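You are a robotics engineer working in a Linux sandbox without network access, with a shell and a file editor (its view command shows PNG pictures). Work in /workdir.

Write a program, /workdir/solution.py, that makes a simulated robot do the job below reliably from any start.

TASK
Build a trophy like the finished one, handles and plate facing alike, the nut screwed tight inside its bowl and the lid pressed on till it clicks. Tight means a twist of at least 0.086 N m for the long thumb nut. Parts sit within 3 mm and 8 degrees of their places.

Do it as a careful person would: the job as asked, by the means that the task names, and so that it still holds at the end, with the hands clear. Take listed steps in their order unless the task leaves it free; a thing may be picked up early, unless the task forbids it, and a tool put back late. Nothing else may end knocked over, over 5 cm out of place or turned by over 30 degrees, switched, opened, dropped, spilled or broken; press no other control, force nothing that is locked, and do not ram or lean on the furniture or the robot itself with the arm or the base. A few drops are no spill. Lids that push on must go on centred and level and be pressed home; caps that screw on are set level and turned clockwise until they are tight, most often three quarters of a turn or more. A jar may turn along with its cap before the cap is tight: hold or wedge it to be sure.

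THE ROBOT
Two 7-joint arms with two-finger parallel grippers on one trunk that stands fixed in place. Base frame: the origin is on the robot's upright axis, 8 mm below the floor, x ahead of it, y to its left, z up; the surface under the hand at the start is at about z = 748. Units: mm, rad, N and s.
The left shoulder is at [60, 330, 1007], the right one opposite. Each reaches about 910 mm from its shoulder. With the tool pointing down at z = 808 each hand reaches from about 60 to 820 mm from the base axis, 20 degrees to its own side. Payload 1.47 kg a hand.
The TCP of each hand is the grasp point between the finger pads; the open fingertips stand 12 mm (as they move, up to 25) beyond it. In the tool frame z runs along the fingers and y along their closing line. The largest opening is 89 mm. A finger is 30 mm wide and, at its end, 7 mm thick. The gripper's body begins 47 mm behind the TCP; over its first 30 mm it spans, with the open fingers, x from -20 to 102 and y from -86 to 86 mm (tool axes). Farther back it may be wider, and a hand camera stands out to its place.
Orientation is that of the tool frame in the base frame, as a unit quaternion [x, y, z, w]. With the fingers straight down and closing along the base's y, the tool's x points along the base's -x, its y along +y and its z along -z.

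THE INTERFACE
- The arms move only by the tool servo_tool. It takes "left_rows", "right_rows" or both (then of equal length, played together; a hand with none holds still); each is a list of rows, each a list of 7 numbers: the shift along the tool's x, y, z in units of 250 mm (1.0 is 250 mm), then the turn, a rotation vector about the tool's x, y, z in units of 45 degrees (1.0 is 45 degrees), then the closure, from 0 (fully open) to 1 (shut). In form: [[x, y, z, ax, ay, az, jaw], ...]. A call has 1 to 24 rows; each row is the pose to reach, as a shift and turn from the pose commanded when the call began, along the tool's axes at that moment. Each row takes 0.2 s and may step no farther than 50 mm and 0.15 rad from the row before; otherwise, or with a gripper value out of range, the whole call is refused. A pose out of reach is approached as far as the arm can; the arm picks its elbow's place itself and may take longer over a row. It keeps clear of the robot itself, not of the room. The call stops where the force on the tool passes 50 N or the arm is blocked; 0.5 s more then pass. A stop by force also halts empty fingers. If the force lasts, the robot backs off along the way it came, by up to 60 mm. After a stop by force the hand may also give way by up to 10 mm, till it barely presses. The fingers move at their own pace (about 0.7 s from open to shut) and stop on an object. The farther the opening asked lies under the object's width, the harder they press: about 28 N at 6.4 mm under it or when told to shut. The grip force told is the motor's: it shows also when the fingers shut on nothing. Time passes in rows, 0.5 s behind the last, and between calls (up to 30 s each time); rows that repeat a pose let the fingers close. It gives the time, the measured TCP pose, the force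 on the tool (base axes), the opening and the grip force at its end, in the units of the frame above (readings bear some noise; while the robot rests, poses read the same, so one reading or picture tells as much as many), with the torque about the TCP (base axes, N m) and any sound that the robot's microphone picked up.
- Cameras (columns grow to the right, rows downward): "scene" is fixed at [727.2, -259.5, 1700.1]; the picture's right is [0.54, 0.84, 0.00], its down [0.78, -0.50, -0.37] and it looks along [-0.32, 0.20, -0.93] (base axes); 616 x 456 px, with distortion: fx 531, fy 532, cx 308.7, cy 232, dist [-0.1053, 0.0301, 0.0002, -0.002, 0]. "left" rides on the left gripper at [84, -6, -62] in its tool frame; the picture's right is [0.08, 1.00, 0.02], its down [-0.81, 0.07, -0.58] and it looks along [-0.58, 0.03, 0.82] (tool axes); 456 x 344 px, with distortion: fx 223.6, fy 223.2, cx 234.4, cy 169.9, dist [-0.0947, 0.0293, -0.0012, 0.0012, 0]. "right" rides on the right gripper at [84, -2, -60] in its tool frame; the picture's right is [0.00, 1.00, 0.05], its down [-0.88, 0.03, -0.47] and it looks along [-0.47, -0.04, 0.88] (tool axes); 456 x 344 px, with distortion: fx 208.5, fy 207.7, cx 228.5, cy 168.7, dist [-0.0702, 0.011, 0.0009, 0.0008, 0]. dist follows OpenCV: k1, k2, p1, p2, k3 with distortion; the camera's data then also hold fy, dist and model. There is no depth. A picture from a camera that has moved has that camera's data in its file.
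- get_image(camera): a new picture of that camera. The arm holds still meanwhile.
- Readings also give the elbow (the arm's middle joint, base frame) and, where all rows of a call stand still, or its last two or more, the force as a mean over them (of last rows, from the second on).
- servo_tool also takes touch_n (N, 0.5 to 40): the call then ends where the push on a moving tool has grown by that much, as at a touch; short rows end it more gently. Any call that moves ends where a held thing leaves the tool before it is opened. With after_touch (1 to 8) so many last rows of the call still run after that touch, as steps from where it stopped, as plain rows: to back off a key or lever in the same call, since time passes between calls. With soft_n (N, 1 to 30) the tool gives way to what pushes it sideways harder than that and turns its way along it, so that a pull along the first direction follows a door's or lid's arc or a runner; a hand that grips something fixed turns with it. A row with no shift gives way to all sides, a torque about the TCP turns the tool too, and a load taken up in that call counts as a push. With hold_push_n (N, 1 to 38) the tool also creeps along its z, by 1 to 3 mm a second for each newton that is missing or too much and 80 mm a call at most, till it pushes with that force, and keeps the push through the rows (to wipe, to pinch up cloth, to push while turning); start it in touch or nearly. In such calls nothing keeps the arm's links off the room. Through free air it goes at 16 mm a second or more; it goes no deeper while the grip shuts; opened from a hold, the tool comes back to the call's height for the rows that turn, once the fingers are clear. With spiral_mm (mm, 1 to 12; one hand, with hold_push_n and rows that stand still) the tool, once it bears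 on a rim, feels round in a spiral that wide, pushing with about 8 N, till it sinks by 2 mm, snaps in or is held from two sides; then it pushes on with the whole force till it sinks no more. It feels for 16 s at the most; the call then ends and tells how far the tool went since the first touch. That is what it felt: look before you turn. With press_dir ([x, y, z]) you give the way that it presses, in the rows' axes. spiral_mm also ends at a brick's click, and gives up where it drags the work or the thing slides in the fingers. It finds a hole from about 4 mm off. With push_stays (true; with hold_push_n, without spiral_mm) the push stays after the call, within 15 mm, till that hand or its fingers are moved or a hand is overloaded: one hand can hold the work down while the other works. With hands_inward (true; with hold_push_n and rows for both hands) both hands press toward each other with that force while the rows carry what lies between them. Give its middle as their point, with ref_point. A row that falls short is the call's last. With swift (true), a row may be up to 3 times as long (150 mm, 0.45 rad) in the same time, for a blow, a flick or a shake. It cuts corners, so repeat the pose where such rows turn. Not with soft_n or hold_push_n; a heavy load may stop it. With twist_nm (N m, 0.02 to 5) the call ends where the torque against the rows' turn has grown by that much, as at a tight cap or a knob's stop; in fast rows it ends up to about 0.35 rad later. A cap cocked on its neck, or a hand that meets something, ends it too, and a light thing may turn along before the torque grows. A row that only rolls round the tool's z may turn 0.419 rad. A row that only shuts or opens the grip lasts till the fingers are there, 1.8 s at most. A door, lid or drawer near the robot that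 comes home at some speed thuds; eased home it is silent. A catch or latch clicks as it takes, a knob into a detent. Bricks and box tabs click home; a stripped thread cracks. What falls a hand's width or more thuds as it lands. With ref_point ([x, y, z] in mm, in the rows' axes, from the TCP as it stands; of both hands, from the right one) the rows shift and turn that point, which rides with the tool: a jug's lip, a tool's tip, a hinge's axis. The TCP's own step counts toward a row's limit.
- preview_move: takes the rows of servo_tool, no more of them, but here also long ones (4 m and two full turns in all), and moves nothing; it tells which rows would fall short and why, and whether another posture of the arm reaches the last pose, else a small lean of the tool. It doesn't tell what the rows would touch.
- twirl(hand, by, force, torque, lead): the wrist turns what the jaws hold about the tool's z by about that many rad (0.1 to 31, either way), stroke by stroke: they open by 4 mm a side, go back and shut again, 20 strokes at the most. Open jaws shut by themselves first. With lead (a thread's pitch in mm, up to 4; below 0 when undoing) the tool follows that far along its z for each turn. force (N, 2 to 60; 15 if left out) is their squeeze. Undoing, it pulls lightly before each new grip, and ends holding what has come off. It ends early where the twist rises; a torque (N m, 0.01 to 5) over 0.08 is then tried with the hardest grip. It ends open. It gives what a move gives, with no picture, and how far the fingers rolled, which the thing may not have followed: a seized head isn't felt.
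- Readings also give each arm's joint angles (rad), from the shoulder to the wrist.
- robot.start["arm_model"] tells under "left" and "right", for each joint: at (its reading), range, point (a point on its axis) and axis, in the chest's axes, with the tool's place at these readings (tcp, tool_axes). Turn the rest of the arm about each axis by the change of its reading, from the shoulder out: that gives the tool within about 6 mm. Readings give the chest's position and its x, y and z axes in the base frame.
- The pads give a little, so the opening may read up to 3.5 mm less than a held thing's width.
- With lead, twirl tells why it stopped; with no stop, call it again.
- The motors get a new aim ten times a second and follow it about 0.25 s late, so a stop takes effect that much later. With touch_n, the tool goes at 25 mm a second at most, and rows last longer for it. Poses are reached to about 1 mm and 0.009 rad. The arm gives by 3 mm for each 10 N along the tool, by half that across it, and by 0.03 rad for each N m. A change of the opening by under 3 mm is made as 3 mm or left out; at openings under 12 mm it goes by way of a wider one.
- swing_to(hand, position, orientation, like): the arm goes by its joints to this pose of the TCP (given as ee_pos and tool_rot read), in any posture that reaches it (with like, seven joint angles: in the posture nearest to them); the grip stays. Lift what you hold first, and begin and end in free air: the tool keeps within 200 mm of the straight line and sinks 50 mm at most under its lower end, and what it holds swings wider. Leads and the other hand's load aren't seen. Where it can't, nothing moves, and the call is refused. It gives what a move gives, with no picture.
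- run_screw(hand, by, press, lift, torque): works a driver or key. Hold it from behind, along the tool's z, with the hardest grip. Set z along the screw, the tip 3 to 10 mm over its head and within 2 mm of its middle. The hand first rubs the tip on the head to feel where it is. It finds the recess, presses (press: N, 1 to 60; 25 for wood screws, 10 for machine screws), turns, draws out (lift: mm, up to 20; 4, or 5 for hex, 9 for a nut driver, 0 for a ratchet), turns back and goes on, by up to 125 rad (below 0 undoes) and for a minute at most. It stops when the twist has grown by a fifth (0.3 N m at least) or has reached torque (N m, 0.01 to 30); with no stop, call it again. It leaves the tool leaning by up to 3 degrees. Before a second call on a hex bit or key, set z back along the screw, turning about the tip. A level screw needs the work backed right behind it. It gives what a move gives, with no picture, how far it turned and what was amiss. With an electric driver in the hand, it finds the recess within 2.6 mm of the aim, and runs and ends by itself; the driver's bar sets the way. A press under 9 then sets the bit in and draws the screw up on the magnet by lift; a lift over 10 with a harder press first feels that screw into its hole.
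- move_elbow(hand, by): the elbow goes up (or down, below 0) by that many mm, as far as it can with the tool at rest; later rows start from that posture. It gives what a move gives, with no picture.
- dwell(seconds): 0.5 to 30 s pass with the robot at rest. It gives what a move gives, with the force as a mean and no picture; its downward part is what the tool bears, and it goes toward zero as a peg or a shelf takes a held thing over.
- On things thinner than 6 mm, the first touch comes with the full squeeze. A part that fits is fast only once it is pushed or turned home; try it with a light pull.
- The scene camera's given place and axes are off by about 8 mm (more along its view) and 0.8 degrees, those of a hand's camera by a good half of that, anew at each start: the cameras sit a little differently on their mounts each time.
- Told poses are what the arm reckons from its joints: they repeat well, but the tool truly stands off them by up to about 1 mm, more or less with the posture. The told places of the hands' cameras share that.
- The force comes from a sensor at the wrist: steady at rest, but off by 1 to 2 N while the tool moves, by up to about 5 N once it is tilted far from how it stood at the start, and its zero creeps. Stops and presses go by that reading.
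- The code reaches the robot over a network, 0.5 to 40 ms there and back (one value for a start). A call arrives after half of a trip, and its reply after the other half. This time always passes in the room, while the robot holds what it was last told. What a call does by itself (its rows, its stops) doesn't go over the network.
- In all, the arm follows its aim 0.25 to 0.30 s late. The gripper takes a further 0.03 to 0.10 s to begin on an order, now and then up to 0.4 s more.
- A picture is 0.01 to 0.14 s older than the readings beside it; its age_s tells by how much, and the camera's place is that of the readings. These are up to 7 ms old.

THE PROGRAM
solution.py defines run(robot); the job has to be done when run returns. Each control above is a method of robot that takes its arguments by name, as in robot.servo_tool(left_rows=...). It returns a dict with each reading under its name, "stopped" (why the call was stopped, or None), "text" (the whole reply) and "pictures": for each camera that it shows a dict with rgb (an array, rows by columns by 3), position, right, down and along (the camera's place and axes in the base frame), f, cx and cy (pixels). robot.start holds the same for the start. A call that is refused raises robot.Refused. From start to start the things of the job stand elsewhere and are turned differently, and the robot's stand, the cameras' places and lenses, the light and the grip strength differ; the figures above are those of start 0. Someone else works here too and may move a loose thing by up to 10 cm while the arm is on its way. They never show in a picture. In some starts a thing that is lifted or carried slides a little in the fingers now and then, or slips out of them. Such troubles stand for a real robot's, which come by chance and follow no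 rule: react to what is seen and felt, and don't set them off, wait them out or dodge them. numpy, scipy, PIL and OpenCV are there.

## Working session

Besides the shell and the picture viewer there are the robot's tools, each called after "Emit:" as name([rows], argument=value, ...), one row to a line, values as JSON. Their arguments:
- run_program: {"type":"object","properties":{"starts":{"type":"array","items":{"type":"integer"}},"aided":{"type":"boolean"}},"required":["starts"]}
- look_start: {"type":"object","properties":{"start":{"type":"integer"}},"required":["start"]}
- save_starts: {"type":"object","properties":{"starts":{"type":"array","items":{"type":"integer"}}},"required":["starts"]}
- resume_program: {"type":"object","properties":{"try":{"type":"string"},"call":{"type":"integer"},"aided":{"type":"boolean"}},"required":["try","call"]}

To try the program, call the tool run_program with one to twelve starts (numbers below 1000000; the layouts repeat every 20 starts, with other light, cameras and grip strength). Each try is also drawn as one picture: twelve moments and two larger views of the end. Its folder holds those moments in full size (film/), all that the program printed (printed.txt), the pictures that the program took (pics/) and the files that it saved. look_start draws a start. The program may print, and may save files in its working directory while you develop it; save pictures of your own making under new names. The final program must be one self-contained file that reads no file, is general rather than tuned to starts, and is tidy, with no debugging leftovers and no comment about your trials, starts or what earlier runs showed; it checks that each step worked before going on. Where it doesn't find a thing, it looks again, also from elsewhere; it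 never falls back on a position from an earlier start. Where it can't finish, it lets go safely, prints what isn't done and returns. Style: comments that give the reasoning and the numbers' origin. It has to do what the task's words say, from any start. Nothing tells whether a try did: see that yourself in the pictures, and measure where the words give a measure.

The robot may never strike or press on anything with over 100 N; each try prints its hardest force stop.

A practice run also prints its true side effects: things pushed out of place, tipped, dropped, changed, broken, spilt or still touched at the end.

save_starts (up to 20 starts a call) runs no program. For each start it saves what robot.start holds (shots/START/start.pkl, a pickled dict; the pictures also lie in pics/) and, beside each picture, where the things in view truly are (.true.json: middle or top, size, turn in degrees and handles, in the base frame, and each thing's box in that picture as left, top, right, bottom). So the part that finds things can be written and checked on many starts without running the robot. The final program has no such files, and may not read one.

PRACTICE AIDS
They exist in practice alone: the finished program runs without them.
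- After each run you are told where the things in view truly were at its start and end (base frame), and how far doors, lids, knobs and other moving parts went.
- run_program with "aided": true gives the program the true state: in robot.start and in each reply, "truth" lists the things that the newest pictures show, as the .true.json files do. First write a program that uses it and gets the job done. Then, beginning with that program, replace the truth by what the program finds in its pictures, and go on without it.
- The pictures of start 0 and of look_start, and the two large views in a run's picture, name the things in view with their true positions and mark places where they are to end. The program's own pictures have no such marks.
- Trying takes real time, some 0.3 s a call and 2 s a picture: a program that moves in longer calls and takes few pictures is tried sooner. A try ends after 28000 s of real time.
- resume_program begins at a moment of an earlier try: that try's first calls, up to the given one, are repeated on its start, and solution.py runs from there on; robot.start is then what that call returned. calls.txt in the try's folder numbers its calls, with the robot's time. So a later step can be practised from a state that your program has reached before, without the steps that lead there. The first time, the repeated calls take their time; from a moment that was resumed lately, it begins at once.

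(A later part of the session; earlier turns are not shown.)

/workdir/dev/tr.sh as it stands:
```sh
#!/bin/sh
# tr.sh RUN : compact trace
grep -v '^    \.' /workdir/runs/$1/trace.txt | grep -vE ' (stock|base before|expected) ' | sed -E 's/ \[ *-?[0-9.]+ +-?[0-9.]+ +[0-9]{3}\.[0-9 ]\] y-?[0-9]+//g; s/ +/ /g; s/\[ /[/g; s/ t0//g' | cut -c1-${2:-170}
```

Emit:
run_program(starts=[120,121,122,123,124,126,130,132,134,135,136,138], aided=true)

```text
start 120: the program ran to its end; ended at 755 s after 305 calls; force stops 0; side effects: none; picture: runs/032_start120/film.png
truly, at the start (base frame, mm): marble trophy base middle [603.0, -88.0, 815.0], turned -99.0 degrees; trophy plate middle [500.0, -176.0, 760.0], turned -170.0 degrees; trophy plinth middle [450.0, -261.0, 751.0], turned -85.0 degrees; trophy collar middle [521.0, -303.0, 748.0], turned -66.0 degrees; trophy column middle [569.0, -240.0, 765.0], turned -73.0 degrees; trophy collar middle [583.0, 75.0, 748.0], turned -75.0 degrees; trophy stem middle [591.0, 134.0, 756.0], turned -155.0 degrees; trophy bowl middle [510.0, 115.0, 762.0], turned -132.0 degrees; long thumb nut middle [552.0, 209.0, 752.0], turned -40.0 degrees; star lid middle [466.0, -424.0, 771.0], turned 21.0 degrees; red trophy parts tray middle [499.0, -251.0, 749.0], turned 56.0 degrees; paint brush middle [637.0, -316.0, 746.0], turned 74.0 degrees; paint brush middle [684.0, -310.0, 746.0], turned 77.0 degrees; wooden door plaque middle [763.0, -309.0, 746.0], turned 80.0 degrees; ink pad middle [729.0, -442.0, 748.0], turned 72.0 degrees; blue trophy parts tray middle [543.0, 158.0, 747.0], turned 81.0 degrees
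truly, at the end (base frame, mm): marble trophy base middle [608.0, -84.0, 815.0], turned -94.0 degrees; trophy plate middle [566.0, -81.0, 786.0], turned -94.0 degrees; trophy plinth middle [621.0, -84.0, 777.0], turned 176.0 degrees; trophy collar middle [622.0, -85.0, 788.0], turned -64.0 degrees; trophy column middle [621.0, -85.0, 813.0], turned -85.0 degrees; trophy collar middle [622.0, -85.0, 838.0], turned 123.0 degrees; trophy bowl middle [621.0, -85.0, 884.0], turned 86.0 degrees; long thumb nut middle [622.0, -85.0, 897.0], turned 90.0 degrees; star lid middle [621.0, -85.0, 927.0], turned -94.0 degrees
The trophy is built: the nut is tight and the lid has clicked.
clock 755 real 1572 pics 58

start 121: the program ran to its end; ended at 702 s after 299 calls; force stops 0; side effects: none; picture: runs/032_start121/film.png
truly, at the start (base frame, mm): marble trophy base middle [624.0, -101.0, 811.0], turned -5.0 degrees; trophy plate middle [516.0, -262.0, 757.0], turned 145.0 degrees; trophy plinth middle [506.0, -158.0, 748.0], turned -171.0 degrees; trophy collar middle [412.0, -175.0, 745.0], turned 67.0 degrees; trophy column middle [419.0, -284.0, 762.0], turned -67.0 degrees; trophy collar middle [512.0, 245.0, 745.0], turned 39.0 degrees; trophy stem middle [540.0, 149.0, 753.0], turned -150.0 degrees; trophy bowl middle [594.0, 209.0, 759.0], turned -93.0 degrees; long thumb nut middle [472.0, -397.0, 745.0], turned -9.0 degrees; star lid middle [612.0, 113.0, 772.0], turned -128.0 degrees; blunt pencil middle [569.0, -571.0, 741.0], turned 71.0 degrees; blunt pencil middle [604.0, -562.0, 741.0], turned 77.0 degrees; blunt pencil middle [626.0, -567.0, 741.0], turned 80.0 degrees; blunt pencil middle [647.0, -571.0, 741.0], turned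 83.0 degrees; paint brush middle [610.0, -299.0, 743.0], turned 83.0 degrees; red trophy parts tray middle [470.0, -232.0, 746.0], turned -83.0 degrees
truly, at the end (base frame, mm): marble trophy base middle [625.0, -100.0, 811.0], turned -5.0 degrees; trophy plate middle [621.0, -142.0, 783.0], turned -4.0 degrees; trophy plinth middle [625.0, -86.0, 774.0], turned 86.0 degrees; trophy collar middle [625.0, -86.0, 785.0], turned -33.0 degrees; trophy column middle [626.0, -86.0, 810.0], turned -69.0 degrees; trophy collar middle [626.0, -86.0, 835.0], turned 80.0 degrees; trophy bowl middle [626.0, -86.0, 881.0], turned 175.0 degrees; star lid middle [626.0, -86.0, 924.0], turned 176.0 degrees
The trophy is built: the nut is tight and the lid has clicked.
clock 702 real 1449 pics 58

start 122: the program ran to its end; ended at 692 s after 295 calls; force stops 0; side effects: none; picture: runs/032_start122/film.png
truly, at the start (base frame, mm): marble trophy base middle [471.0, 63.0, 805.0], turned -14.0 degrees; trophy plate middle [550.0, -146.0, 751.0], turned 159.0 degrees; trophy plinth middle [520.0, -60.0, 742.0], turned 112.0 degrees; trophy collar middle [433.0, -104.0, 739.0], turned 148.0 degrees; trophy column middle [478.0, -148.0, 756.0], turned -103.0 degrees; trophy collar middle [328.0, 307.0, 739.0], turned -75.0 degrees; trophy stem middle [343.0, 235.0, 747.0], turned -14.0 degrees; trophy bowl middle [414.0, 288.0, 753.0], turned 147.0 degrees; long thumb nut middle [379.0, 194.0, 743.0], turned 56.0 degrees; star lid middle [539.0, -295.0, 761.0], turned 101.0 degrees; red trophy parts tray middle [499.0, -127.0, 740.0], turned -74.0 degrees; paint brush middle [632.0, -88.0, 736.0], turned 119.0 degrees; blue trophy parts tray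 middle [390.0, 258.0, 738.0], turned -81.0 degrees; paint brush middle [698.0, -136.0, 736.0], turned 110.0 degrees; finished trophy middle [443.0, 509.0, 840.0], turned -93.0 degrees
truly, at the end (base frame, mm): marble trophy base middle [472.0, 64.0, 805.0], turned -14.0 degrees; trophy plate middle [462.0, 22.0, 777.0], turned -14.0 degrees; trophy plinth middle [476.0, 77.0, 768.0], turned -14.0 degrees; trophy collar middle [476.0, 77.0, 779.0], turned 20.0 degrees; trophy column middle [475.0, 78.0, 804.0], turned 132.0 degrees; trophy collar middle [476.0, 77.0, 829.0], turned -98.0 degrees; trophy stem middle [476.0, 78.0, 845.0], turned -15.0 degrees; trophy bowl middle [475.0, 77.0, 875.0], turned -14.0 degrees; long thumb nut middle [475.0, 77.0, 888.0], turned -59.0 degrees; star lid middle [475.0, 77.0, 917.0], turned -14.0 degrees; finished trophy middle [443.0, 509.0, 840.0], turned -93.0 degrees
truly, parts that move: glue gun stand switch turns from -12 (shut) to 12 (open) degrees: -12 at the start, -12 to -12 on the way, -12 at the end
The trophy is built: the nut is tight and the lid has clicked.
clock 692 real 1441 pics 55

start 123: the program ran to its end; ended at 650 s after 279 calls; force stops 0; side effects: none; picture: runs/032_start123/film.png
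truly, at the start (base frame, mm): marble trophy base middle [489.0, -22.0, 822.0], turned 56.0 degrees; trophy plate middle [561.0, 132.0, 767.0], turned -178.0 degrees; trophy plinth middle [585.0, 246.0, 758.0], turned -167.0 degrees; trophy collar middle [515.0, 227.0, 755.0], turned -12.0 degrees; trophy column middle [503.0, 161.0, 772.0], turned -114.0 degrees; trophy collar middle [489.0, -156.0, 755.0], turned 25.0 degrees; trophy stem middle [466.0, -250.0, 763.0], turned -5.0 degrees; trophy bowl middle [560.0, -184.0, 769.0], turned 128.0 degrees; long thumb nut middle [522.0, -390.0, 755.0], turned 167.0 degrees; star lid middle [533.0, -318.0, 782.0], turned -102.0 degrees; red trophy parts tray middle [539.0, 188.0, 756.0], turned -100.0 degrees; blue trophy parts tray middle [517.0, -241.0, 754.0], turned -102.0 degrees
truly, at the end (base frame, mm): marble trophy base middle [490.0, -22.0, 822.0], turned 56.0 degrees; trophy plate middle [524.0, -45.0, 793.0], turned 56.0 degrees; trophy plinth middle [478.0, -15.0, 784.0], turned -34.0 degrees; trophy collar middle [478.0, -15.0, 795.0], turned -21.0 degrees; trophy column middle [479.0, -15.0, 820.0], turned -54.0 degrees; trophy collar middle [478.0, -15.0, 845.0], turned -1.0 degrees; trophy stem middle [479.0, -15.0, 861.0], turned -169.0 degrees; trophy bowl middle [478.0, -15.0, 891.0], turned -124.0 degrees; long thumb nut middle [478.0, -15.0, 904.0], turned -82.0 degrees; star lid middle [478.0, -15.0, 934.0], turned -124.0 degrees; blunt pencil middle [580.0, -536.0, 751.0], turned 49.0 degrees
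The trophy is built: the nut is tight and the lid has clicked.
clock 650 real 1406 pics 54

start 124: the program ran to its end; ended at 787 s after 335 calls; force stops 0; side effects: none; picture: runs/032_start124/film.png
truly, at the start (base frame, mm): marble trophy base middle [423.0, 71.0, 810.0], turned -130.0 degrees; trophy plate middle [480.0, -185.0, 755.0], turned 14.0 degrees; trophy plinth middle [489.0, -108.0, 746.0], turned 25.0 degrees; trophy collar middle [403.0, -84.0, 743.0], turned -95.0 degrees; trophy column middle [392.0, -183.0, 760.0], turned -162.0 degrees; trophy collar middle [418.0, 365.0, 743.0], turned 161.0 degrees; trophy stem middle [399.0, 294.0, 751.0], turned -82.0 degrees; trophy bowl middle [488.0, 351.0, 757.0], turned 9.0 degrees; long thumb nut middle [439.0, -283.0, 743.0], turned 11.0 degrees; star lid middle [459.0, 269.0, 770.0], turned 84.0 degrees; red trophy parts tray middle [458.0, -133.0, 744.0], turned -95.0 degrees; paint brush middle [603.0, -123.0, 741.0], turned 91.0 degrees; paint brush middle [641.0, -142.0, 741.0], turned 84.0 degrees; blue trophy parts tray middle [444.0, 309.0, 742.0], turned -104.0 degrees; ink pad middle [736.0, -262.0, 743.0], turned 98.0 degrees; blunt pencil middle [630.0, -411.0, 739.0], turned 87.0 degrees
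truly, at the end (base frame, mm): marble trophy base middle [424.0, 71.0, 810.0], turned -130.0 degrees; trophy plate middle [392.0, 97.0, 781.0], turned -130.0 degrees; trophy plinth middle [435.0, 61.0, 772.0], turned 50.0 degrees; trophy collar middle [435.0, 61.0, 783.0], turned -23.0 degrees; trophy column middle [435.0, 61.0, 808.0], turned 68.0 degrees; trophy collar middle [435.0, 61.0, 833.0], turned 52.0 degrees; trophy stem middle [435.0, 61.0, 849.0], turned -136.0 degrees; trophy bowl middle [435.0, 61.0, 879.0], turned -130.0 degrees; star lid middle [435.0, 61.0, 922.0], turned 50.0 degrees; finished trophy middle [539.0, 541.0, 844.0], turned -94.0 degrees; blue trophy parts tray middle [444.0, 309.0, 742.0], turned -104.0 degrees; blunt pencil middle [550.0, -441.0, 739.0], turned 41.0 degrees
truly, parts that move: glue gun stand switch turns from -12 (shut) to 12 (open) degrees: -12 at the start, -12 to -12 on the way, -12 at the end; shavings drawer slides from 0 (shut) to 60 (open) mm: 0 at the start, 0 to 0 on the way, 0 at the end; sharpener crank turns from 0 (shut) to 360 (open) degrees: -0 at the start, -0 to -0 on the way, -0 at the end
Setback with the plinth: stopped in row 4 (right hand): the held thing left the tool; the commanded pose is now the measured one
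The trophy is built: the nut is tight and the lid has clicked.
clock 787 real 1571 pics 70

start 126: the program ran to its end; ended at 651 s after 275 calls; force stops 0; side effects: none; picture: runs/032_start126/film.png
truly, at the start (base frame, mm): marble trophy base middle [611.0, -125.0, 815.0], turned -150.0 degrees; trophy plate middle [556.0, 59.0, 760.0], turned 159.0 degrees; trophy plinth middle [599.0, 108.0, 751.0], turned -28.0 degrees; trophy collar middle [514.0, 143.0, 748.0], turned -129.0 degrees; trophy column middle [507.0, 91.0, 765.0], turned 36.0 degrees; trophy collar middle [422.0, -284.0, 748.0], turned 26.0 degrees; trophy stem middle [442.0, -351.0, 756.0], turned -51.0 degrees; trophy bowl middle [514.0, -259.0, 762.0], turned -148.0 degrees; long thumb nut middle [458.0, -393.0, 764.0], turned -168.0 degrees; star lid middle [528.0, -354.0, 775.0], turned 118.0 degrees; red trophy parts tray middle [548.0, 102.0, 749.0], turned -113.0 degrees; blue trophy parts tray middle [478.0, -322.0, 747.0], turned -84.0 degrees; finished trophy middle [690.0, 268.0, 849.0], turned -149.0 degrees; paint brush middle [607.0, -361.0, 746.0], turned 97.0 degrees; greeting card middle [771.0, 118.0, 741.0], turned -105.0 degrees; paint brush middle [654.0, -373.0, 746.0], turned 82.0 degrees
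truly, at the end (base frame, mm): marble trophy base middle [611.0, -125.0, 815.0], turned -149.0 degrees; trophy plate middle [589.0, -88.0, 786.0], turned -149.0 degrees; trophy plinth middle [618.0, -137.0, 777.0], turned 31.0 degrees; trophy collar middle [619.0, -137.0, 788.0], turned -67.0 degrees; trophy stem middle [619.0, -137.0, 854.0], turned -41.0 degrees; trophy bowl middle [619.0, -137.0, 884.0], turned -150.0 degrees; long thumb nut middle [619.0, -137.0, 897.0], turned 170.0 degrees; star lid middle [619.0, -137.0, 927.0], turned -150.0 degrees; blue trophy parts tray middle [478.0, -322.0, 747.0], turned -84.0 degrees
The trophy is built: the nut is tight and the lid has clicked.
clock 651 real 1396 pics 54

start 130: the program ran to its end; ended at 682 s after 288 calls; force stops 0; side effects: none; picture: runs/032_start130/film.png
truly, at the start (base frame, mm): marble trophy base middle [460.0, -45.0, 824.0], turned -165.0 degrees; trophy plate middle [502.0, -315.0, 769.0], turned 102.0 degrees; trophy plinth middle [503.0, -231.0, 760.0], turned 65.0 degrees; trophy collar middle [436.0, -170.0, 757.0], turned 29.0 degrees; trophy column middle [412.0, -265.0, 774.0], turned -72.0 degrees; trophy collar middle [443.0, 185.0, 757.0], turned -154.0 degrees; trophy stem middle [469.0, 120.0, 765.0], turned -162.0 degrees; trophy bowl middle [506.0, 219.0, 771.0], turned -130.0 degrees; long thumb nut middle [595.0, -416.0, 757.0], turned 178.0 degrees; star lid middle [539.0, 124.0, 784.0], turned 165.0 degrees; red trophy parts tray middle [472.0, -252.0, 758.0], turned -106.0 degrees; blunt pencil middle [623.0, -527.0, 753.0], turned 81.0 degrees; paint brush middle [641.0, -258.0, 755.0], turned 76.0 degrees; paint brush middle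 [678.0, -286.0, 755.0], turned 84.0 degrees; blue trophy parts tray middle [500.0, 156.0, 756.0], turned -73.0 degrees; blunt pencil middle [672.0, -557.0, 753.0], turned 87.0 degrees
truly, at the end (base frame, mm): marble trophy base middle [459.0, -45.0, 824.0], turned -165.0 degrees; trophy plate middle [448.0, -5.0, 795.0], turned -166.0 degrees; trophy plinth middle [463.0, -59.0, 786.0], turned 105.0 degrees; trophy collar middle [463.0, -58.0, 847.0], turned -95.0 degrees; trophy column middle [463.0, -59.0, 822.0], turned 121.0 degrees; trophy collar middle [463.0, -59.0, 797.0], turned 49.0 degrees; trophy stem middle [463.0, -59.0, 863.0], turned 51.0 degrees; trophy bowl middle [463.0, -59.0, 893.0], turned 14.0 degrees; long thumb nut middle [463.0, -59.0, 906.0], turned 73.0 degrees; star lid middle [463.0, -59.0, 936.0], turned -165.0 degrees; finished trophy middle [605.0, 421.0, 858.0], turned -115.0 degrees
The trophy is built: the nut is tight and the lid has clicked.
clock 682 real 1449 pics 54

start 132: the program ran to its end; ended at 681 s after 289 calls; force stops 0; side effects: none; picture: runs/032_start132/film.png
truly, at the start (base frame, mm): marble trophy base middle [555.0, 123.0, 814.0], turned -152.0 degrees; trophy plate middle [503.0, 311.0, 759.0], turned -83.0 degrees; trophy plinth middle [462.0, 402.0, 750.0], turned 28.0 degrees; trophy collar middle [411.0, 359.0, 747.0], turned -164.0 degrees; trophy column middle [447.0, 283.0, 764.0], turned -131.0 degrees; trophy collar middle [406.0, -52.0, 747.0], turned -28.0 degrees; trophy stem middle [451.0, -146.0, 755.0], turned -72.0 degrees; trophy bowl middle [482.0, -50.0, 761.0], turned 142.0 degrees; long thumb nut middle [537.0, -113.0, 751.0], turned 31.0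 degrees; star lid middle [570.0, -228.0, 770.0], turned -73.0 degrees; blue trophy parts tray middle [485.0, -100.0, 746.0], turned -70.0 degrees; paint brush middle [647.0, -103.0, 745.0], turned 95.0 degrees; red trophy parts tray middle [470.0, 322.0, 748.0], turned -61.0 degrees; paint brush middle [694.0, -70.0, 745.0], turned 101.0 degrees; finished trophy middle [465.0, 567.0, 848.0], turned -109.0 degrees; wooden door plaque middle [800.0, 11.0, 745.0], turned 107.0 degrees
truly, at the end (base frame, mm): marble trophy base middle [555.0, 123.0, 814.0], turned -151.0 degrees; trophy plate middle [535.0, 160.0, 785.0], turned -151.0 degrees; trophy plinth middle [562.0, 111.0, 776.0], turned -152.0 degrees; trophy collar middle [562.0, 111.0, 787.0], turned -132.0 degrees; trophy column middle [563.0, 111.0, 812.0], turned -168.0 degrees; trophy collar middle [563.0, 111.0, 837.0], turned 0.0 degrees; trophy stem middle [563.0, 111.0, 853.0], turned -21.0 degrees; trophy bowl middle [563.0, 111.0, 883.0], turned 28.0 degrees; long thumb nut middle [562.0, 111.0, 896.0], turned 42.0 degrees; star lid middle [563.0, 111.0, 926.0], turned -151.0 degrees; finished trophy middle [465.0, 567.0, 848.0], turned -109.0 degrees; red trophy parts tray middle [470.0, 323.0, 748.0], turned -62.0 degrees
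The trophy is built: the nut is tight and the lid has clicked.
clock 681 real 1416 pics 56

start 134: the program ran to its end; ended at 1141 s after 492 calls; force stops 0; side effects: none; picture: runs/032_start134/film.png
truly, at the start (base frame, mm): marble trophy base middle [501.0, 15.0, 806.0], turned -128.0 degrees; trophy plate middle [442.0, -238.0, 751.0], turned 13.0 degrees; trophy plinth middle [488.0, -148.0, 742.0], turned -154.0 degrees; trophy collar middle [415.0, -74.0, 739.0], turned 51.0 degrees; trophy column middle [376.0, -163.0, 756.0], turned 25.0 degrees; trophy collar middle [406.0, 315.0, 739.0], turned -26.0 degrees; trophy stem middle [429.0, 233.0, 747.0], turned -30.0 degrees; trophy bowl middle [479.0, 270.0, 753.0], turned 134.0 degrees; long thumb nut middle [430.0, 190.0, 755.0], turned -11.0 degrees; star lid middle [509.0, 178.0, 766.0], turned -100.0 degrees; red trophy parts tray middle [437.0, -162.0, 740.0], turned -117.0 degrees; paint brush middle [587.0, -186.0, 737.0], turned 83.0 degrees; blue trophy parts tray middle [459.0, 239.0, 738.0], turned -83.0 degrees; paint brush middle [626.0, -170.0, 737.0], turned 88.0 degrees; blunt pencil middle [516.0, -416.0, 735.0], turned 124.0 degrees; wooden door plaque middle [738.0, -139.0, 737.0], turned 83.0 degrees
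truly, at the end (base frame, mm): marble trophy base middle [499.0, 28.0, 806.0], turned -111.0 degrees; trophy plate middle [460.0, 43.0, 777.0], turned -111.0 degrees; trophy plinth middle [512.0, 24.0, 768.0], turned -111.0 degrees; trophy collar middle [513.0, 23.0, 829.0], turned -2.0 degrees; trophy column middle [512.0, 23.0, 804.0], turned -86.0 degrees; trophy collar middle [512.0, 23.0, 779.0], turned 47.0 degrees; trophy stem middle [512.0, 24.0, 845.0], turned -148.0 degrees; trophy bowl middle [512.0, 24.0, 875.0], turned 67.0 degrees; long thumb nut middle [429.0, 190.0, 755.0], turned -8.0 degrees; star lid middle [509.0, 178.0, 766.0], turned -100.0 degrees; finished trophy middle [526.0, 493.0, 840.0], turned -101.0 degrees; blunt pencil middle [516.0, -416.0, 735.0], turned 124.0 degrees
truly, parts that move: glue gun stand switch turns from -12 (shut) to 12 (open) degrees: -12 at the start, -12 to -12 on the way, -12 at the end; sharpener crank turns from 0 (shut) to 360 (open) degrees: -0 at the start, -0 to -0 on the way, -0 at the end; shavings drawer slides from 0 (shut) to 60 (open) mm: 0 at the start, 0 to 0 on the way, 0 at the end
Setback with the nut: the base isn't where it was
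Setback with the nut: the base isn't where it was
Setback with the nut: the base can't be found
Setback with the nut: the base can't be found
Setback with the nut: the base can't be found
Setback with the nut: the base can't be found
Setback with the nut: the base can't be found
Setback with the nut: the base can't be found
Setback with the nut: the base can't be found
Setback with the nut: the base can't be found
Setback with the nut: the base can't be found
Setback with the nut: the base can't be found
Not done, still to be fitted: nut, lid
clock 1141 real 1878 pics 167

start 135: the program ran to its end; ended at 663 s after 277 calls; force stops 0; side effects: none; picture: runs/032_start135/film.png
truly, at the start (base frame, mm): marble trophy base middle [567.0, 127.0, 805.0], turned 139.0 degrees; trophy plate middle [445.0, -40.0, 751.0], turned -16.0 degrees; trophy plinth middle [458.0, -129.0, 742.0], turned 76.0 degrees; trophy collar middle [526.0, -126.0, 739.0], turned 95.0 degrees; trophy column middle [522.0, -68.0, 756.0], turned -128.0 degrees; trophy collar middle [523.0, 277.0, 739.0], turned 129.0 degrees; trophy stem middle [491.0, 335.0, 747.0], turned -57.0 degrees; trophy bowl middle [426.0, 261.0, 753.0], turned -147.0 degrees; long thumb nut middle [614.0, -251.0, 739.0], turned 167.0 degrees; star lid middle [524.0, -264.0, 762.0], turned 40.0 degrees; red trophy parts tray middle [496.0, -95.0, 740.0], turned 91.0 degrees; blue trophy parts tray middle [472.0, 320.0, 738.0], turned 104.0 degrees; paint brush middle [654.0, -102.0, 737.0], turned 91.0 degrees
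truly, at the end (base frame, mm): marble trophy base middle [567.0, 127.0, 805.0], turned 140.0 degrees; trophy plate middle [594.0, 159.0, 777.0], turned 139.0 degrees; trophy plinth middle [558.0, 116.0, 768.0], turned -131.0 degrees; trophy collar middle [558.0, 116.0, 829.0], turned -129.0 degrees; trophy column middle [558.0, 116.0, 804.0], turned 90.0 degrees; trophy collar middle [557.0, 116.0, 779.0], turned 171.0 degrees; trophy stem middle [558.0, 116.0, 845.0], turned -89.0 degrees; trophy bowl middle [558.0, 116.0, 875.0], turned -41.0 degrees; long thumb nut middle [558.0, 116.0, 888.0], turned 127.0 degrees; star lid middle [558.0, 116.0, 917.0], turned 140.0 degrees; finished trophy middle [493.0, 603.0, 840.0], turned -95.0 degrees
truly, parts that move: glue gun stand switch turns from -12 (shut) to 12 (open) degrees: -12 at the start, -12 to -12 on the way, -12 at the end
The trophy is built: the nut is tight and the lid has clicked.
clock 663 real 1376 pics 54

start 136: the program ran to its end; ended at 676 s after 288 calls; force stops 0; side effects: none; picture: runs/032_start136/film.png
truly, at the start (base frame, mm): marble trophy base middle [465.0, 122.0, 818.0], turned 93.0 degrees; trophy plate middle [495.0, 261.0, 763.0], turned -160.0 degrees; trophy plinth middle [541.0, 355.0, 754.0], turned -165.0 degrees; trophy collar middle [446.0, 398.0, 751.0], turned -87.0 degrees; trophy column middle [427.0, 277.0, 768.0], turned 165.0 degrees; trophy collar middle [491.0, -38.0, 751.0], turned 162.0 degrees; trophy stem middle [486.0, -113.0, 759.0], turned -111.0 degrees; trophy bowl middle [543.0, -84.0, 765.0], turned 167.0 degrees; long thumb nut middle [573.0, -264.0, 751.0], turned -78.0 degrees; star lid middle [555.0,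 -154.0, 778.0], turned -10.0 degrees; red trophy parts tray middle [486.0, 317.0, 752.0], turned -102.0 degrees; finished trophy middle [497.0, 519.0, 852.0], turned -36.0 degrees; blue trophy parts tray middle [514.0, -114.0, 750.0], turned -95.0 degrees; greeting card middle [741.0, 389.0, 744.0], turned -38.0 degrees; paint brush middle [673.0, -50.0, 749.0], turned 103.0 degrees; greeting card middle [715.0, 546.0, 744.0], turned -83.0 degrees
truly, at the end (base frame, mm): marble trophy base middle [465.0, 122.0, 818.0], turned 93.0 degrees; trophy plate middle [506.0, 124.0, 789.0], turned 93.0 degrees; trophy plinth middle [451.0, 121.0, 780.0], turned -87.0 degrees; trophy collar middle [450.0, 122.0, 841.0], turned -144.0 degrees; trophy column middle [451.0, 122.0, 816.0], turned -100.0 degrees; trophy collar middle [451.0, 121.0, 791.0], turned 60.0 degrees; trophy stem middle [451.0, 121.0, 857.0], turned 67.0 degrees; trophy bowl middle [451.0, 121.0, 887.0], turned -87.0 degrees; long thumb nut middle [451.0, 122.0, 900.0], turned -90.0 degrees; star lid middle [451.0, 121.0, 930.0], turned 93.0 degrees; finished trophy middle [497.0, 519.0, 852.0], turned -36.0 degrees; red trophy parts tray middle [486.0, 317.0, 752.0], turned -102.0 degrees
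truly, parts that move: sharpener crank turns from 0 (shut) to 360 (open) degrees: -0 at the start, -0 to -0 on the way, -0 at the end
The trophy is built: the nut is tight and the lid has clicked.
clock 676 real 1438 pics 56

start 138: the program ran to its end; ended at 732 s after 314 calls; force stops 0; side effects: none; picture: runs/032_start138/film.png
truly, at the start (base frame, mm): marble trophy base middle [696.0, -94.0, 820.0], turned -59.0 degrees; trophy plate middle [502.0, -249.0, 766.0], turned -82.0 degrees; trophy plinth middle [497.0, -341.0, 757.0], turned 11.0 degrees; trophy collar middle [587.0, -351.0, 754.0], turned 92.0 degrees; trophy column middle [574.0, -218.0, 771.0], turned 178.0 degrees; trophy collar middle [656.0, 10.0, 754.0], turned -73.0 degrees; trophy stem middle [671.0, 114.0, 762.0], turned -34.0 degrees; trophy bowl middle [582.0, 62.0, 768.0], turned 114.0 degrees; long thumb nut middle [566.0, -477.0, 754.0], turned 120.0 degrees; star lid middle [585.0, 145.0, 780.0], turned -63.0 degrees; red trophy parts tray middle [538.0, -274.0, 755.0], turned 92.0 degrees; blue trophy parts tray middle [622.0, 101.0, 753.0], turned 75.0 degrees; paint brush middle [695.0, -357.0, 751.0], turned 83.0 degrees
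truly, at the end (base frame, mm): marble trophy base middle [681.0, -122.0, 820.0], turned -59.0 degrees; trophy plate middle [645.0, -143.0, 792.0], turned -59.0 degrees; trophy plinth middle [694.0, -115.0, 783.0], turned 31.0 degrees; trophy collar middle [694.0, -114.0, 794.0], turned -4.0 degrees; trophy column middle [694.0, -115.0, 819.0], turned 78.0 degrees; trophy collar middle [694.0, -115.0, 844.0], turned -170.0 degrees; trophy stem middle [694.0, -115.0, 860.0], turned -157.0 degrees; trophy bowl middle [694.0, -115.0, 890.0], turned -60.0 degrees; star lid middle [694.0, -115.0, 932.0], turned 120.0 degrees
The trophy is built: the nut is tight and the lid has clicked.
clock 732 real 1506 pics 61
```

```bash
cd /workdir; sh dev/tr.sh 032_start134 120 | grep -vE "confirm|gripped" | head -60
```

```text
43 #11 SURVEY 730.65 <red tray 0.66> <blue tray 0.68> <base 0.59 E[0. 0.4 -1. ] dy-0>
84 #13 inspect [72.9 18.8 30.1 -5. ] <plate 0.65 E[-0.4 0.1 -0.4] dy-0>
84 #13 MOVE <plate 0.65 E[-0.4 0.1 -0.4] dy-0> left 15.23 0.00 77
113 #16 in hand <plate 0.82 E[-0.3 -0.2 0.9] dy-0> [-0.2 0.1 0.9]
113 #16 base <base 0.73 E[-0.3 0.4 -1. ] dy-0> 
120 #16 seated [-0.1 -0.5 1. ] True
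132 #17 base <base 0.69 E[-0.2 0.4 -1. ] dy-0> 
132 #17 placed <plate 0.65 E[0.3 0. -0.4] dy0>
132 #17 MOVE <plinth 0.86 E[-0.3 0.2 -0.4] dy-0> right 8.64 35.00 70
152 #20 in hand <plinth 0.92 E[0.2 -0. -0.6] dy-0> [0.2 -0.2 0.1]
152 #20 base <base 0.71 E[0.1 0.4 -1. ] dy-0> 
167 #20 seated [-0.3 -0.1 0. ] True
172 #21 base <base 0.76 E[0.1 0.5 -1. ] dy-0> 
172 #21 placed <plinth 0.90 E[0.5 0. -0.4] dy-0>
172 #21 MOVE <collar 0.84 E[0.7 0.3 -0.4]> right 8.95 35.00 48.50
194 #24 in hand <collar 0.87 E[0.1 0.1 -0.2] t1> [-0.6 0.5 0. ]
194 #24 base <base 0.80 E[-0.1 0.4 -1. ] dy-0> 
208 #24 seated [-0.1 -0.2 0.4] True
212 #25 base <base 0.81 E[-0.2 0.5 -1. ] dy-0> 
212 #25 placed <collar 0.79 E[0.7 -0.7 -0.4]>
212 #25 MOVE <column 0.84 E[0.3 -0.3 -0.4]> left 19.06 18.00 47.50
241 #28 in hand <column 0.87 E[-0.1 0.2 1.4]> [-0. 0. 2.]
241 #28 base <base 0.75 E[0.1 0.6 -1. ] dy0> 
254 #28 seated [0.3 -0.6 1.9] True
258 #29 base <base 0.74 E[0.2 0.5 -1. ] dy0> 
258 #29 placed <column 0.69 E[0.6 -0.5 -0.4]>
258 #29 MOVE <collar 0.87 E[-0. -1.1 -0.4]> left 10.60 18.00 48.50
280 #32 in hand <collar 0.80 E[0.9 1. -0.4]> [0.6 0.7 -0.1]
280 #32 base <base 0.66 E[0.3 0.6 -1. ] dy0> 
288 #32 FIRM [0.1 -0.2 22.5]
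289 #32 FIRM [0.3 -0.1 8.5]
289 #32 seated [0.3 -0.1 8.5] True
292 #33 base <base 0.63 E[0.3 0.7 -1. ] dy0> 
292 #33 placed <collar 0.74 E[1.7 1.5 -0.4]>
292 #33 MOVE <stem 0.65 E[1. -0.5 -0.4]> right 15.52 0.00 37
321 #36 in hand <stem 0.62 E[0.2 -0.4 -0.3]> [-0.1 0.3 0. ]
321 #36 base <base 0.66 E[-0. 0.6 -1. ] dy0> 
330 #36 seated [0.1 0. 0.6] True
334 #37 base <base 0.66 E[-0.2 0.5 -1. ] dy0> 
334 #37 placed <stem 0.59 E[0.4 0.2 -0.4]>
334 #37 MOVE <bowl 0.64 E[0.9 -0.3 -0.4] dy-0> left 19.28 0.00 74
359 #40 in hand <bowl 0.72 E[0.4 0.2 1.5] dy0> [-0.4 -0.5 0.2]
359 #40 base <base 0.72 E[0.5 0.7 -1. ] dy0> 
366 #40 seated [0.1 -0.2 1.6] True
370 #41 base <base 0.71 E[0.6 0.8 -1. ] dy-0> 
370 #41 placed <bowl 0.63 E[1.2 0.8 -0.4] dy-0>
370 #41 MOVE <nut 0.73 E[0. -0.3 -0.4]> right 19.78 0.00 32
394 #44 in hand <nut 0.73 E[0.1 0.5 -0. ] t1> [0.1 0.4 -0. ]
394 #44 base <base 0.66 E[0.5 0.7 -1. ] dy0> 
399 #44 CAUGHT 4.76
402 #44 sideways False [-4.6 0. -0.2] [-0.1 0.2 -0.1]
420 #44 spiral [5.5 -5.5 0.5]
421 #44 seated [5. -5.8 0.2] True
424 #45 in hand <nut 0.54 t1 E[-0.3 -0.3 -0.1] t3> [0.1 -0.2 1. ]
424 #45 base <base 0.26 E[-4.3 11.1 -42. ] t3 dy-4> 
424 #45 SETBACK the base isn't where it was
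448 #46 base <base 0.16 E[2.4 -12.3 -1. ] dy-17> 
448 #46 SETBACK the base isn't where it was
488 #58 SETBACK the base can't be found
557 #70 SETBACK the base can't be found
```

```bash
cd /workdir && for r in runs/032_*; do grep -E "CAUGHT|spiral \[|sideways|FIRM|PUSHED|SNAP| gap " $r/trace.txt | sed -E 's/^[0-9]+ //; s/<base.*>//; s/ +/ /g' | tr '\n' ';' | cut -c1-330 | sed "s|^|${r#runs/032_start} |"; done
```

```text
120 #20 base PUSHED;#20 FIRM [ 0.6 0.1 87. ];#20 FIRM [ 0.7 0.1 71.7];#43 CAUGHT 21.68;#43 spiral [-1.6 -1.5 0.9];#49 CAUGHT 4.55;#49 sideways False [-4.4 0.4 0.6] [-0.3 1.5 0.7];#49 spiral [ 3.6 5.9 -0.2];#50 base PUSHED;#52 gap 6.72;#52 gap 0.82;#56 SNAP 20;
121 #52 gap 6.60;#52 gap 0.60;#56 SNAP 20;
122 #16 CAUGHT 12.81;#16 spiral [-0.1 0.9 0.4];#24 FIRM [ 0.1 -0.1 72.4];#24 FIRM [-0.1 -0.2 57.2];#49 gap 6.05;#49 gap 0.05;#53 SNAP 28;
123 #36 CAUGHT 48.02;#36 spiral [0.3 0.6 3.3];#36 FIRM [0.5 0.6 3.1];#36 FIRM [0.5 0.6 3.1];#48 gap 6.95;#48 gap 0.85;#52 SNAP 28;
124 #34 CAUGHT 113.75;#34 spiral [ 1.7 -0.7 100.5];#34 FIRM [ 1.4 -0. 98.5];#34 FIRM [ 1.5 -0.2 86.9];#35 FIRM [ 0.9 -0.3 90.5];#35 FIRM [ 0.6 -0.1 80.2];#64 gap 5.61;#64 gap -0.19;#68 SNAP 20;
126 #16 base PUSHED;#48 gap 5.82;#48 gap -0.08;#52 SNAP 28;
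130 #24 CAUGHT 102.84;#24 spiral [ 0. 0.5 25.7];#32 CAUGHT 53.20;#32 spiral [-1.2 1.2 0.2];#36 FIRM [ 0.3 0.2 13.5];#36 FIRM [ 0.5 0.1 -0.4];#46 CAUGHT 5.50;#46 sideways True [ 1.7 -0.2 0.2] [-1.6 -0.2 -0.4];#46 FIRM [-1.1 -0.7 1.4];#48 gap 5.78;#48 gap -0.52;#52 FIRM [0.8 0.9 2.6];#52 SNAP 20;
132 #16 CAUGHT 12.96;#16 spiral [ 1.6 -0.5 0.1];#50 gap 6.67;#50 gap 0.87;#54 SNAP 20;
134 #32 FIRM [ 0.1 -0.2 22.5];#32 FIRM [ 0.3 -0.1 8.5];#44 CAUGHT 4.76;#44 sideways False [-4.6 0. -0.2] [-0.1 0.2 -0.1];#44 spiral [ 5.5 -5.5 0.5];
135 #16 CAUGHT 14.10;#16 spiral [-1.2 -1.6 0.1];#24 base PUSHED;#28 base PUSHED;#48 gap 5.60;#48 gap -0.30;#52 SNAP 20;
136 #50 gap 6.01;#50 gap -0.09;#54 SNAP 20;
138 #25 CAUGHT 116.75;#25 spiral [ 0.1 0.5 37.3];#55 gap 5.71;#55 gap -0.29;#59 SNAP 20;
```

```bash
cd /workdir && for r in 120 126 135; do grep -h -B0 "PUSHED" runs/032_start$r/trace.txt | sed -E 's/ +/ /g' | cut -c1-100; done; f(){ awk "/ #$2 in hand/{p=1} p{print} /seated/{if(p)exit}" runs/032_start$1/trace.txt | sed -E 's/ q\[[^]]*\]//; s/ +/ /g; s/\[.stopped in row ([0-9]+).*/stop\1/' | cut -c1-115; }; f 122 24; f 124 34; f 124 35;  f 124 36 | head -1; f 134 32; f 134 44;  grep -A1 " #44 sideways" runs/032_start134/trace.txt >/dev/null; grep -B1 "#44 spiral" runs/032_start134/trace.txt | head -1 | cut -c150-
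```

```text
160 #20 base <base 0.81 [602.5 -87.9 813.6] y-99 t0 E[-0.5 0.1 -1.4] t0 dy-0> PUSHED
--
517 #50 base <base 0.43 [606.4 -85.8 813.6] y-95 t0 E[-0.6 -1.8 -1.4] t0 dy-1> PUSHED
112 #16 base <base 0.66 [ 610.5 -125. 815.4] y-149 t0 E[-0.5 0. 0.4] t0 dy1> PUSHED
206 #24 base <base 0.77 [564.8 128.4 805.8] y-221 t0 E[-2.2 1.4 0.8] t0 dy0> PUSHED
--
252 #28 base <base 0.85 [566.9 126.6 805.8] y-221 t0 E[-0.1 -0.4 0.8] t0 dy0> PUSHED
212 #24 in hand <collar 0.80 [475.2 76.6 918.7] y-126 t0 E[ 0.2 -0.4 -0.3] t0> [0.1 0.1 0. ]
212 #24 base <base 0.73 [472.1 63.2 804.8] y-14 t0 E[ 1.1 0.2 -0.2] t0 dy0> 
 . 213.2 l [476.2 79.7 918.4] e[0.1 0.2 0.4] r5 F[-0.2 -0.2 -0.2] w42.0 
 . 216.4 l [476. 78.9 899.8] e[-0.1 -0.6 0.8] r5 F[-0.3 0. 0. ] w42.0 ['touch_n'] 
 . 218.0 l [476.3 79.2 890.6] e[ 0.2 -0.3 50.8] r4 F[-0.4 0.8 0.4] w42.0 ['touch_n'] stop5
 . 219.0 l [476.2 79.2 890.4] e[ 0.1 -0.3 59.3] r5 F[-0.2 0.3 0. ] w42.0 ['touch_n'] stop2
 . 220.1 l [476.2 79.4 875.7] e[ 0.1 -0.1 -14.7] r4 F[-0.2 0.1 -0.1] w42.0 ['hold_push_n'] 
220 #24 FIRM [ 0.1 -0.1 72.4]
 . 221.3 l [476. 79.3 860.5] e[ -0.2 -0.1 -15.2] r0 F[-0.1 -0.1 -0.1] w42.0 ['hold_push_n'] 
221 #24 FIRM [-0.1 -0.2 57.2]
221 #24 seated [-0.1 -0.2 57.2] True
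252 #34 in hand <plinth 0.47 [434.1 61.6 912.3] y49 t0 E[ 1.1 -1.4 -5.7] t11 dy-1> [ 0.7 -0.6 -14.1]
252 #34 base <base 0.65 [422.4 71.1 809.7] y-130 t0 E[-0.6 0.1 -0.3] t0 dy0> 
 . 252.6 r [434.1 61.7 936.2] e[ 0.4 -0. -0.6] r5 F[-0.4 -0.3 -0.4] w53.9 
 . 255.8 r [434. 62.3 921.8] e[ 0.3 0.6 13.8] r2 F[-0.5 -0.2 0.4] w53.9 ['touch_n'] stop13
 . 257.0 r [434. 62.3 921.8] e[ 0.3 0.6 18.2] r2 F[-0.4 -0.2 0.2] w53.9 ['touch_n'] stop3
257 #34 CAUGHT 113.75
 . 261.8 r [435.4 61. 908.6] e[ 1.7 -0.7 -13.2] r21 F[ 0. -0.4 -0.1] w53.9 ['hold_push_n', 'spiral_mm'] ['the right
262 #34 spiral [ 1.7 -0.7 100.5]
 . 262.8 r [435.4 61. 908.5] e[ 0. -0. 59.7] r0 F[-0.2 -0.2 -0.2] w53.9 ['touch_n'] stop2
 . 264.0 r [435.1 61.7 906.6] e[-0.3 0.7 -1.9] r3 F[-3.4 -3.1 9.4] w53.9 ['hold_push_n'] 
264 #34 FIRM [ 1.4 -0. 98.5]
 . 265.1 r [435.2 61.5 895. ] e[ 0.1 -0.2 -11.6] r5 F[-0.5 -0.3 -0.4] w53.9 ['hold_push_n'] 
265 #34 FIRM [ 1.5 -0.2 86.9]
265 #34 seated [ 1.5 -0.2 86.9] True
268 #35 in hand <plinth 0.57 [434.2 62.5 916.3] y51 t1 E[-0.8 -0.5 -1.7] t6 dy1> [ -0. 0.1 -10. ]
268 #35 base <base 0.68 [422.2 71.2 809.7] y-130 t0 E[-0.8 0.2 -0.3] t0 dy0> 
 . 269.0 r [434.4 60.8 932.7] e[-0.1 -0.1 0. ] r1 F[-0.2 -0.4 -0.7] w53.9 
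 . 273.7 r [435.1 60.2 905.5] e[ 0.6 -0.7 1.9] r4 F[ 0. 0. -2.4] w53.9 ['touch_n'] stop20
 . 274.6 r [435.3 60.4 905.6] e[ 0.8 -0.5 2. ] r4 F[-0.5 -0.5 1.2] w53.9 ['touch_n'] 
 . 275.7 r [435.3 60.6 903.2] e[ 0.8 -0.3 58.4] r1 F[-0.2 0.2 0.3] w53.9 ['touch_n'] stop3
 . 276.8 r [435.4 60.6 894.5] e[ 0.9 -0.3 -8.7] r1 F[-0.5 -0.1 0.1] w53.9 ['hold_push_n'] 
277 #35 FIRM [ 0.9 -0.3 90.5]
 . 278.0 r [435.1 60.8 884.2] e[ -0.3 0.2 -10.3] r0 F[-1.3 -0.7 2. ] w53.9 ['hold_push_n'] 
278 #35 FIRM [ 0.6 -0.1 80.2]
278 #35 seated [ 0.6 -0.1 80.2] True
281 #36 in hand <plinth 0.73 [432.7 61.6 917.5] y50 t0 E[-0.3 -0.4 -0.5] t6 dy-0> [-0.4 0.3 -8.1]
280 #32 in hand <collar 0.80 [512.9 8. 918.6] y-75 t0 E[ 0.9 1. -0.4] t0> [ 0.6 0.7 -0.1]
280 #32 base <base 0.66 [501.3 15.6 805. ] y-128 t0 E[ 0.3 0.6 -1. ] t0 dy0> 
 . 281.0 l [509.4 3.2 918.1] e[-0.1 -0.2 0.7] r5 F[ 0.5 -0.3 0.4] w40.5 
 . 284.1 l [509.5 3.2 898.5] e[-0. -0.2 0.2] r5 F[ 0. -0.3 0.4] w40.5 ['touch_n'] 
 . 285.6 l [509.9 3.3 890. ] e[ 0.4 -0.1 42.4] r5 F[0.2 0. 0.6] w40.5 ['touch_n'] stop5
 . 286.6 l [509.8 3.4 889.8] e[ 0.3 -0. 42.2] r5 F[0.2 0.1 0.2] w40.5 ['touch_n'] stop2
 . 287.7 l [509.6 3.2 875.2] e[ 0.1 -0.2 -14.6] r5 F[-0.1 0.3 0.6] w40.5 ['hold_push_n'] 
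288 #32 FIRM [ 0.1 -0.2 22.5]
 . 288.8 l [509.8 3.3 861.2] e[ 0.2 0.1 -14. ] r2 F[0.4 0.6 0.4] w40.5 ['hold_push_n'] 
289 #32 FIRM [ 0.3 -0.1 8.5]
289 #32 seated [ 0.3 -0.1 8.5] True
394 #44 in hand <nut 0.73 [513.1 7.5 935. ] y-90 t0 E[ 0.1 0.5 -0. ] t1> [ 0.1 0.4 -0. ]
394 #44 base <base 0.66 [501.5 15.7 805. ] y-128 t0 E[ 0.5 0.7 -1. ] t0 dy0> 
 . 395.1 r [512.5 6.8 941.4] e[0. 0.1 0.1] r2 F[ 0. 0.2 -0.1] w16.0 
 . 397.7 r [512.5 7.3 930.5] e[0. 0.6 2.4] r3 F[-0.3 0.1 0. ] w15.6 ['touch_n'] stop9
 . 399.0 r [512.4 7.3 930.4] e[-0.1 0.6 2.3] r3 F[-0.2 -0.2 0. ] w15.6 ['touch_n'] stop2
399 #44 CAUGHT 4.76
 . 399.7 r [512.4 6.9 931.5] e[-0.1 0.2 -0.4] r3 F[ 0.1 0.2 -0.1] w15.6 
 . 402.2 r [507.9 6.7 931.7] e[ 0.4 -0. -0.2] r2 F[-0.1 0.2 -0.1] w15.6 ['touch_n'] 
402 #44 sideways False [-4.6 0. -0.2] [-0.1 0.2 -0.1]
 . 403.0 r [512.5 7. 931.8] e[ 0. 0.3 -0.1] r2 F[-0.2 0.1 -0.1] w15.6 
 . 420.3 r [518. 1.2 926.1] e[ 5.5 -5.5 -5.8] r18 F[-5.5 -0.5 5.3] w15.6 ['hold_push_n', 'spiral_mm'] ['the right t
420 #44 spiral [ 5.5 -5.5 0.5]
 . 421.3 r [517.5 0.9 925.8] e[-0.5 -0.3 5.2] r3 F[-3.7 -0.3 1.4] w15.6 ['touch_n'] stop2
421 #44 seated [ 5. -5.8 0.2] True
the right tool went since the first touch: [5.4, -5.8, -4.0]']
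```

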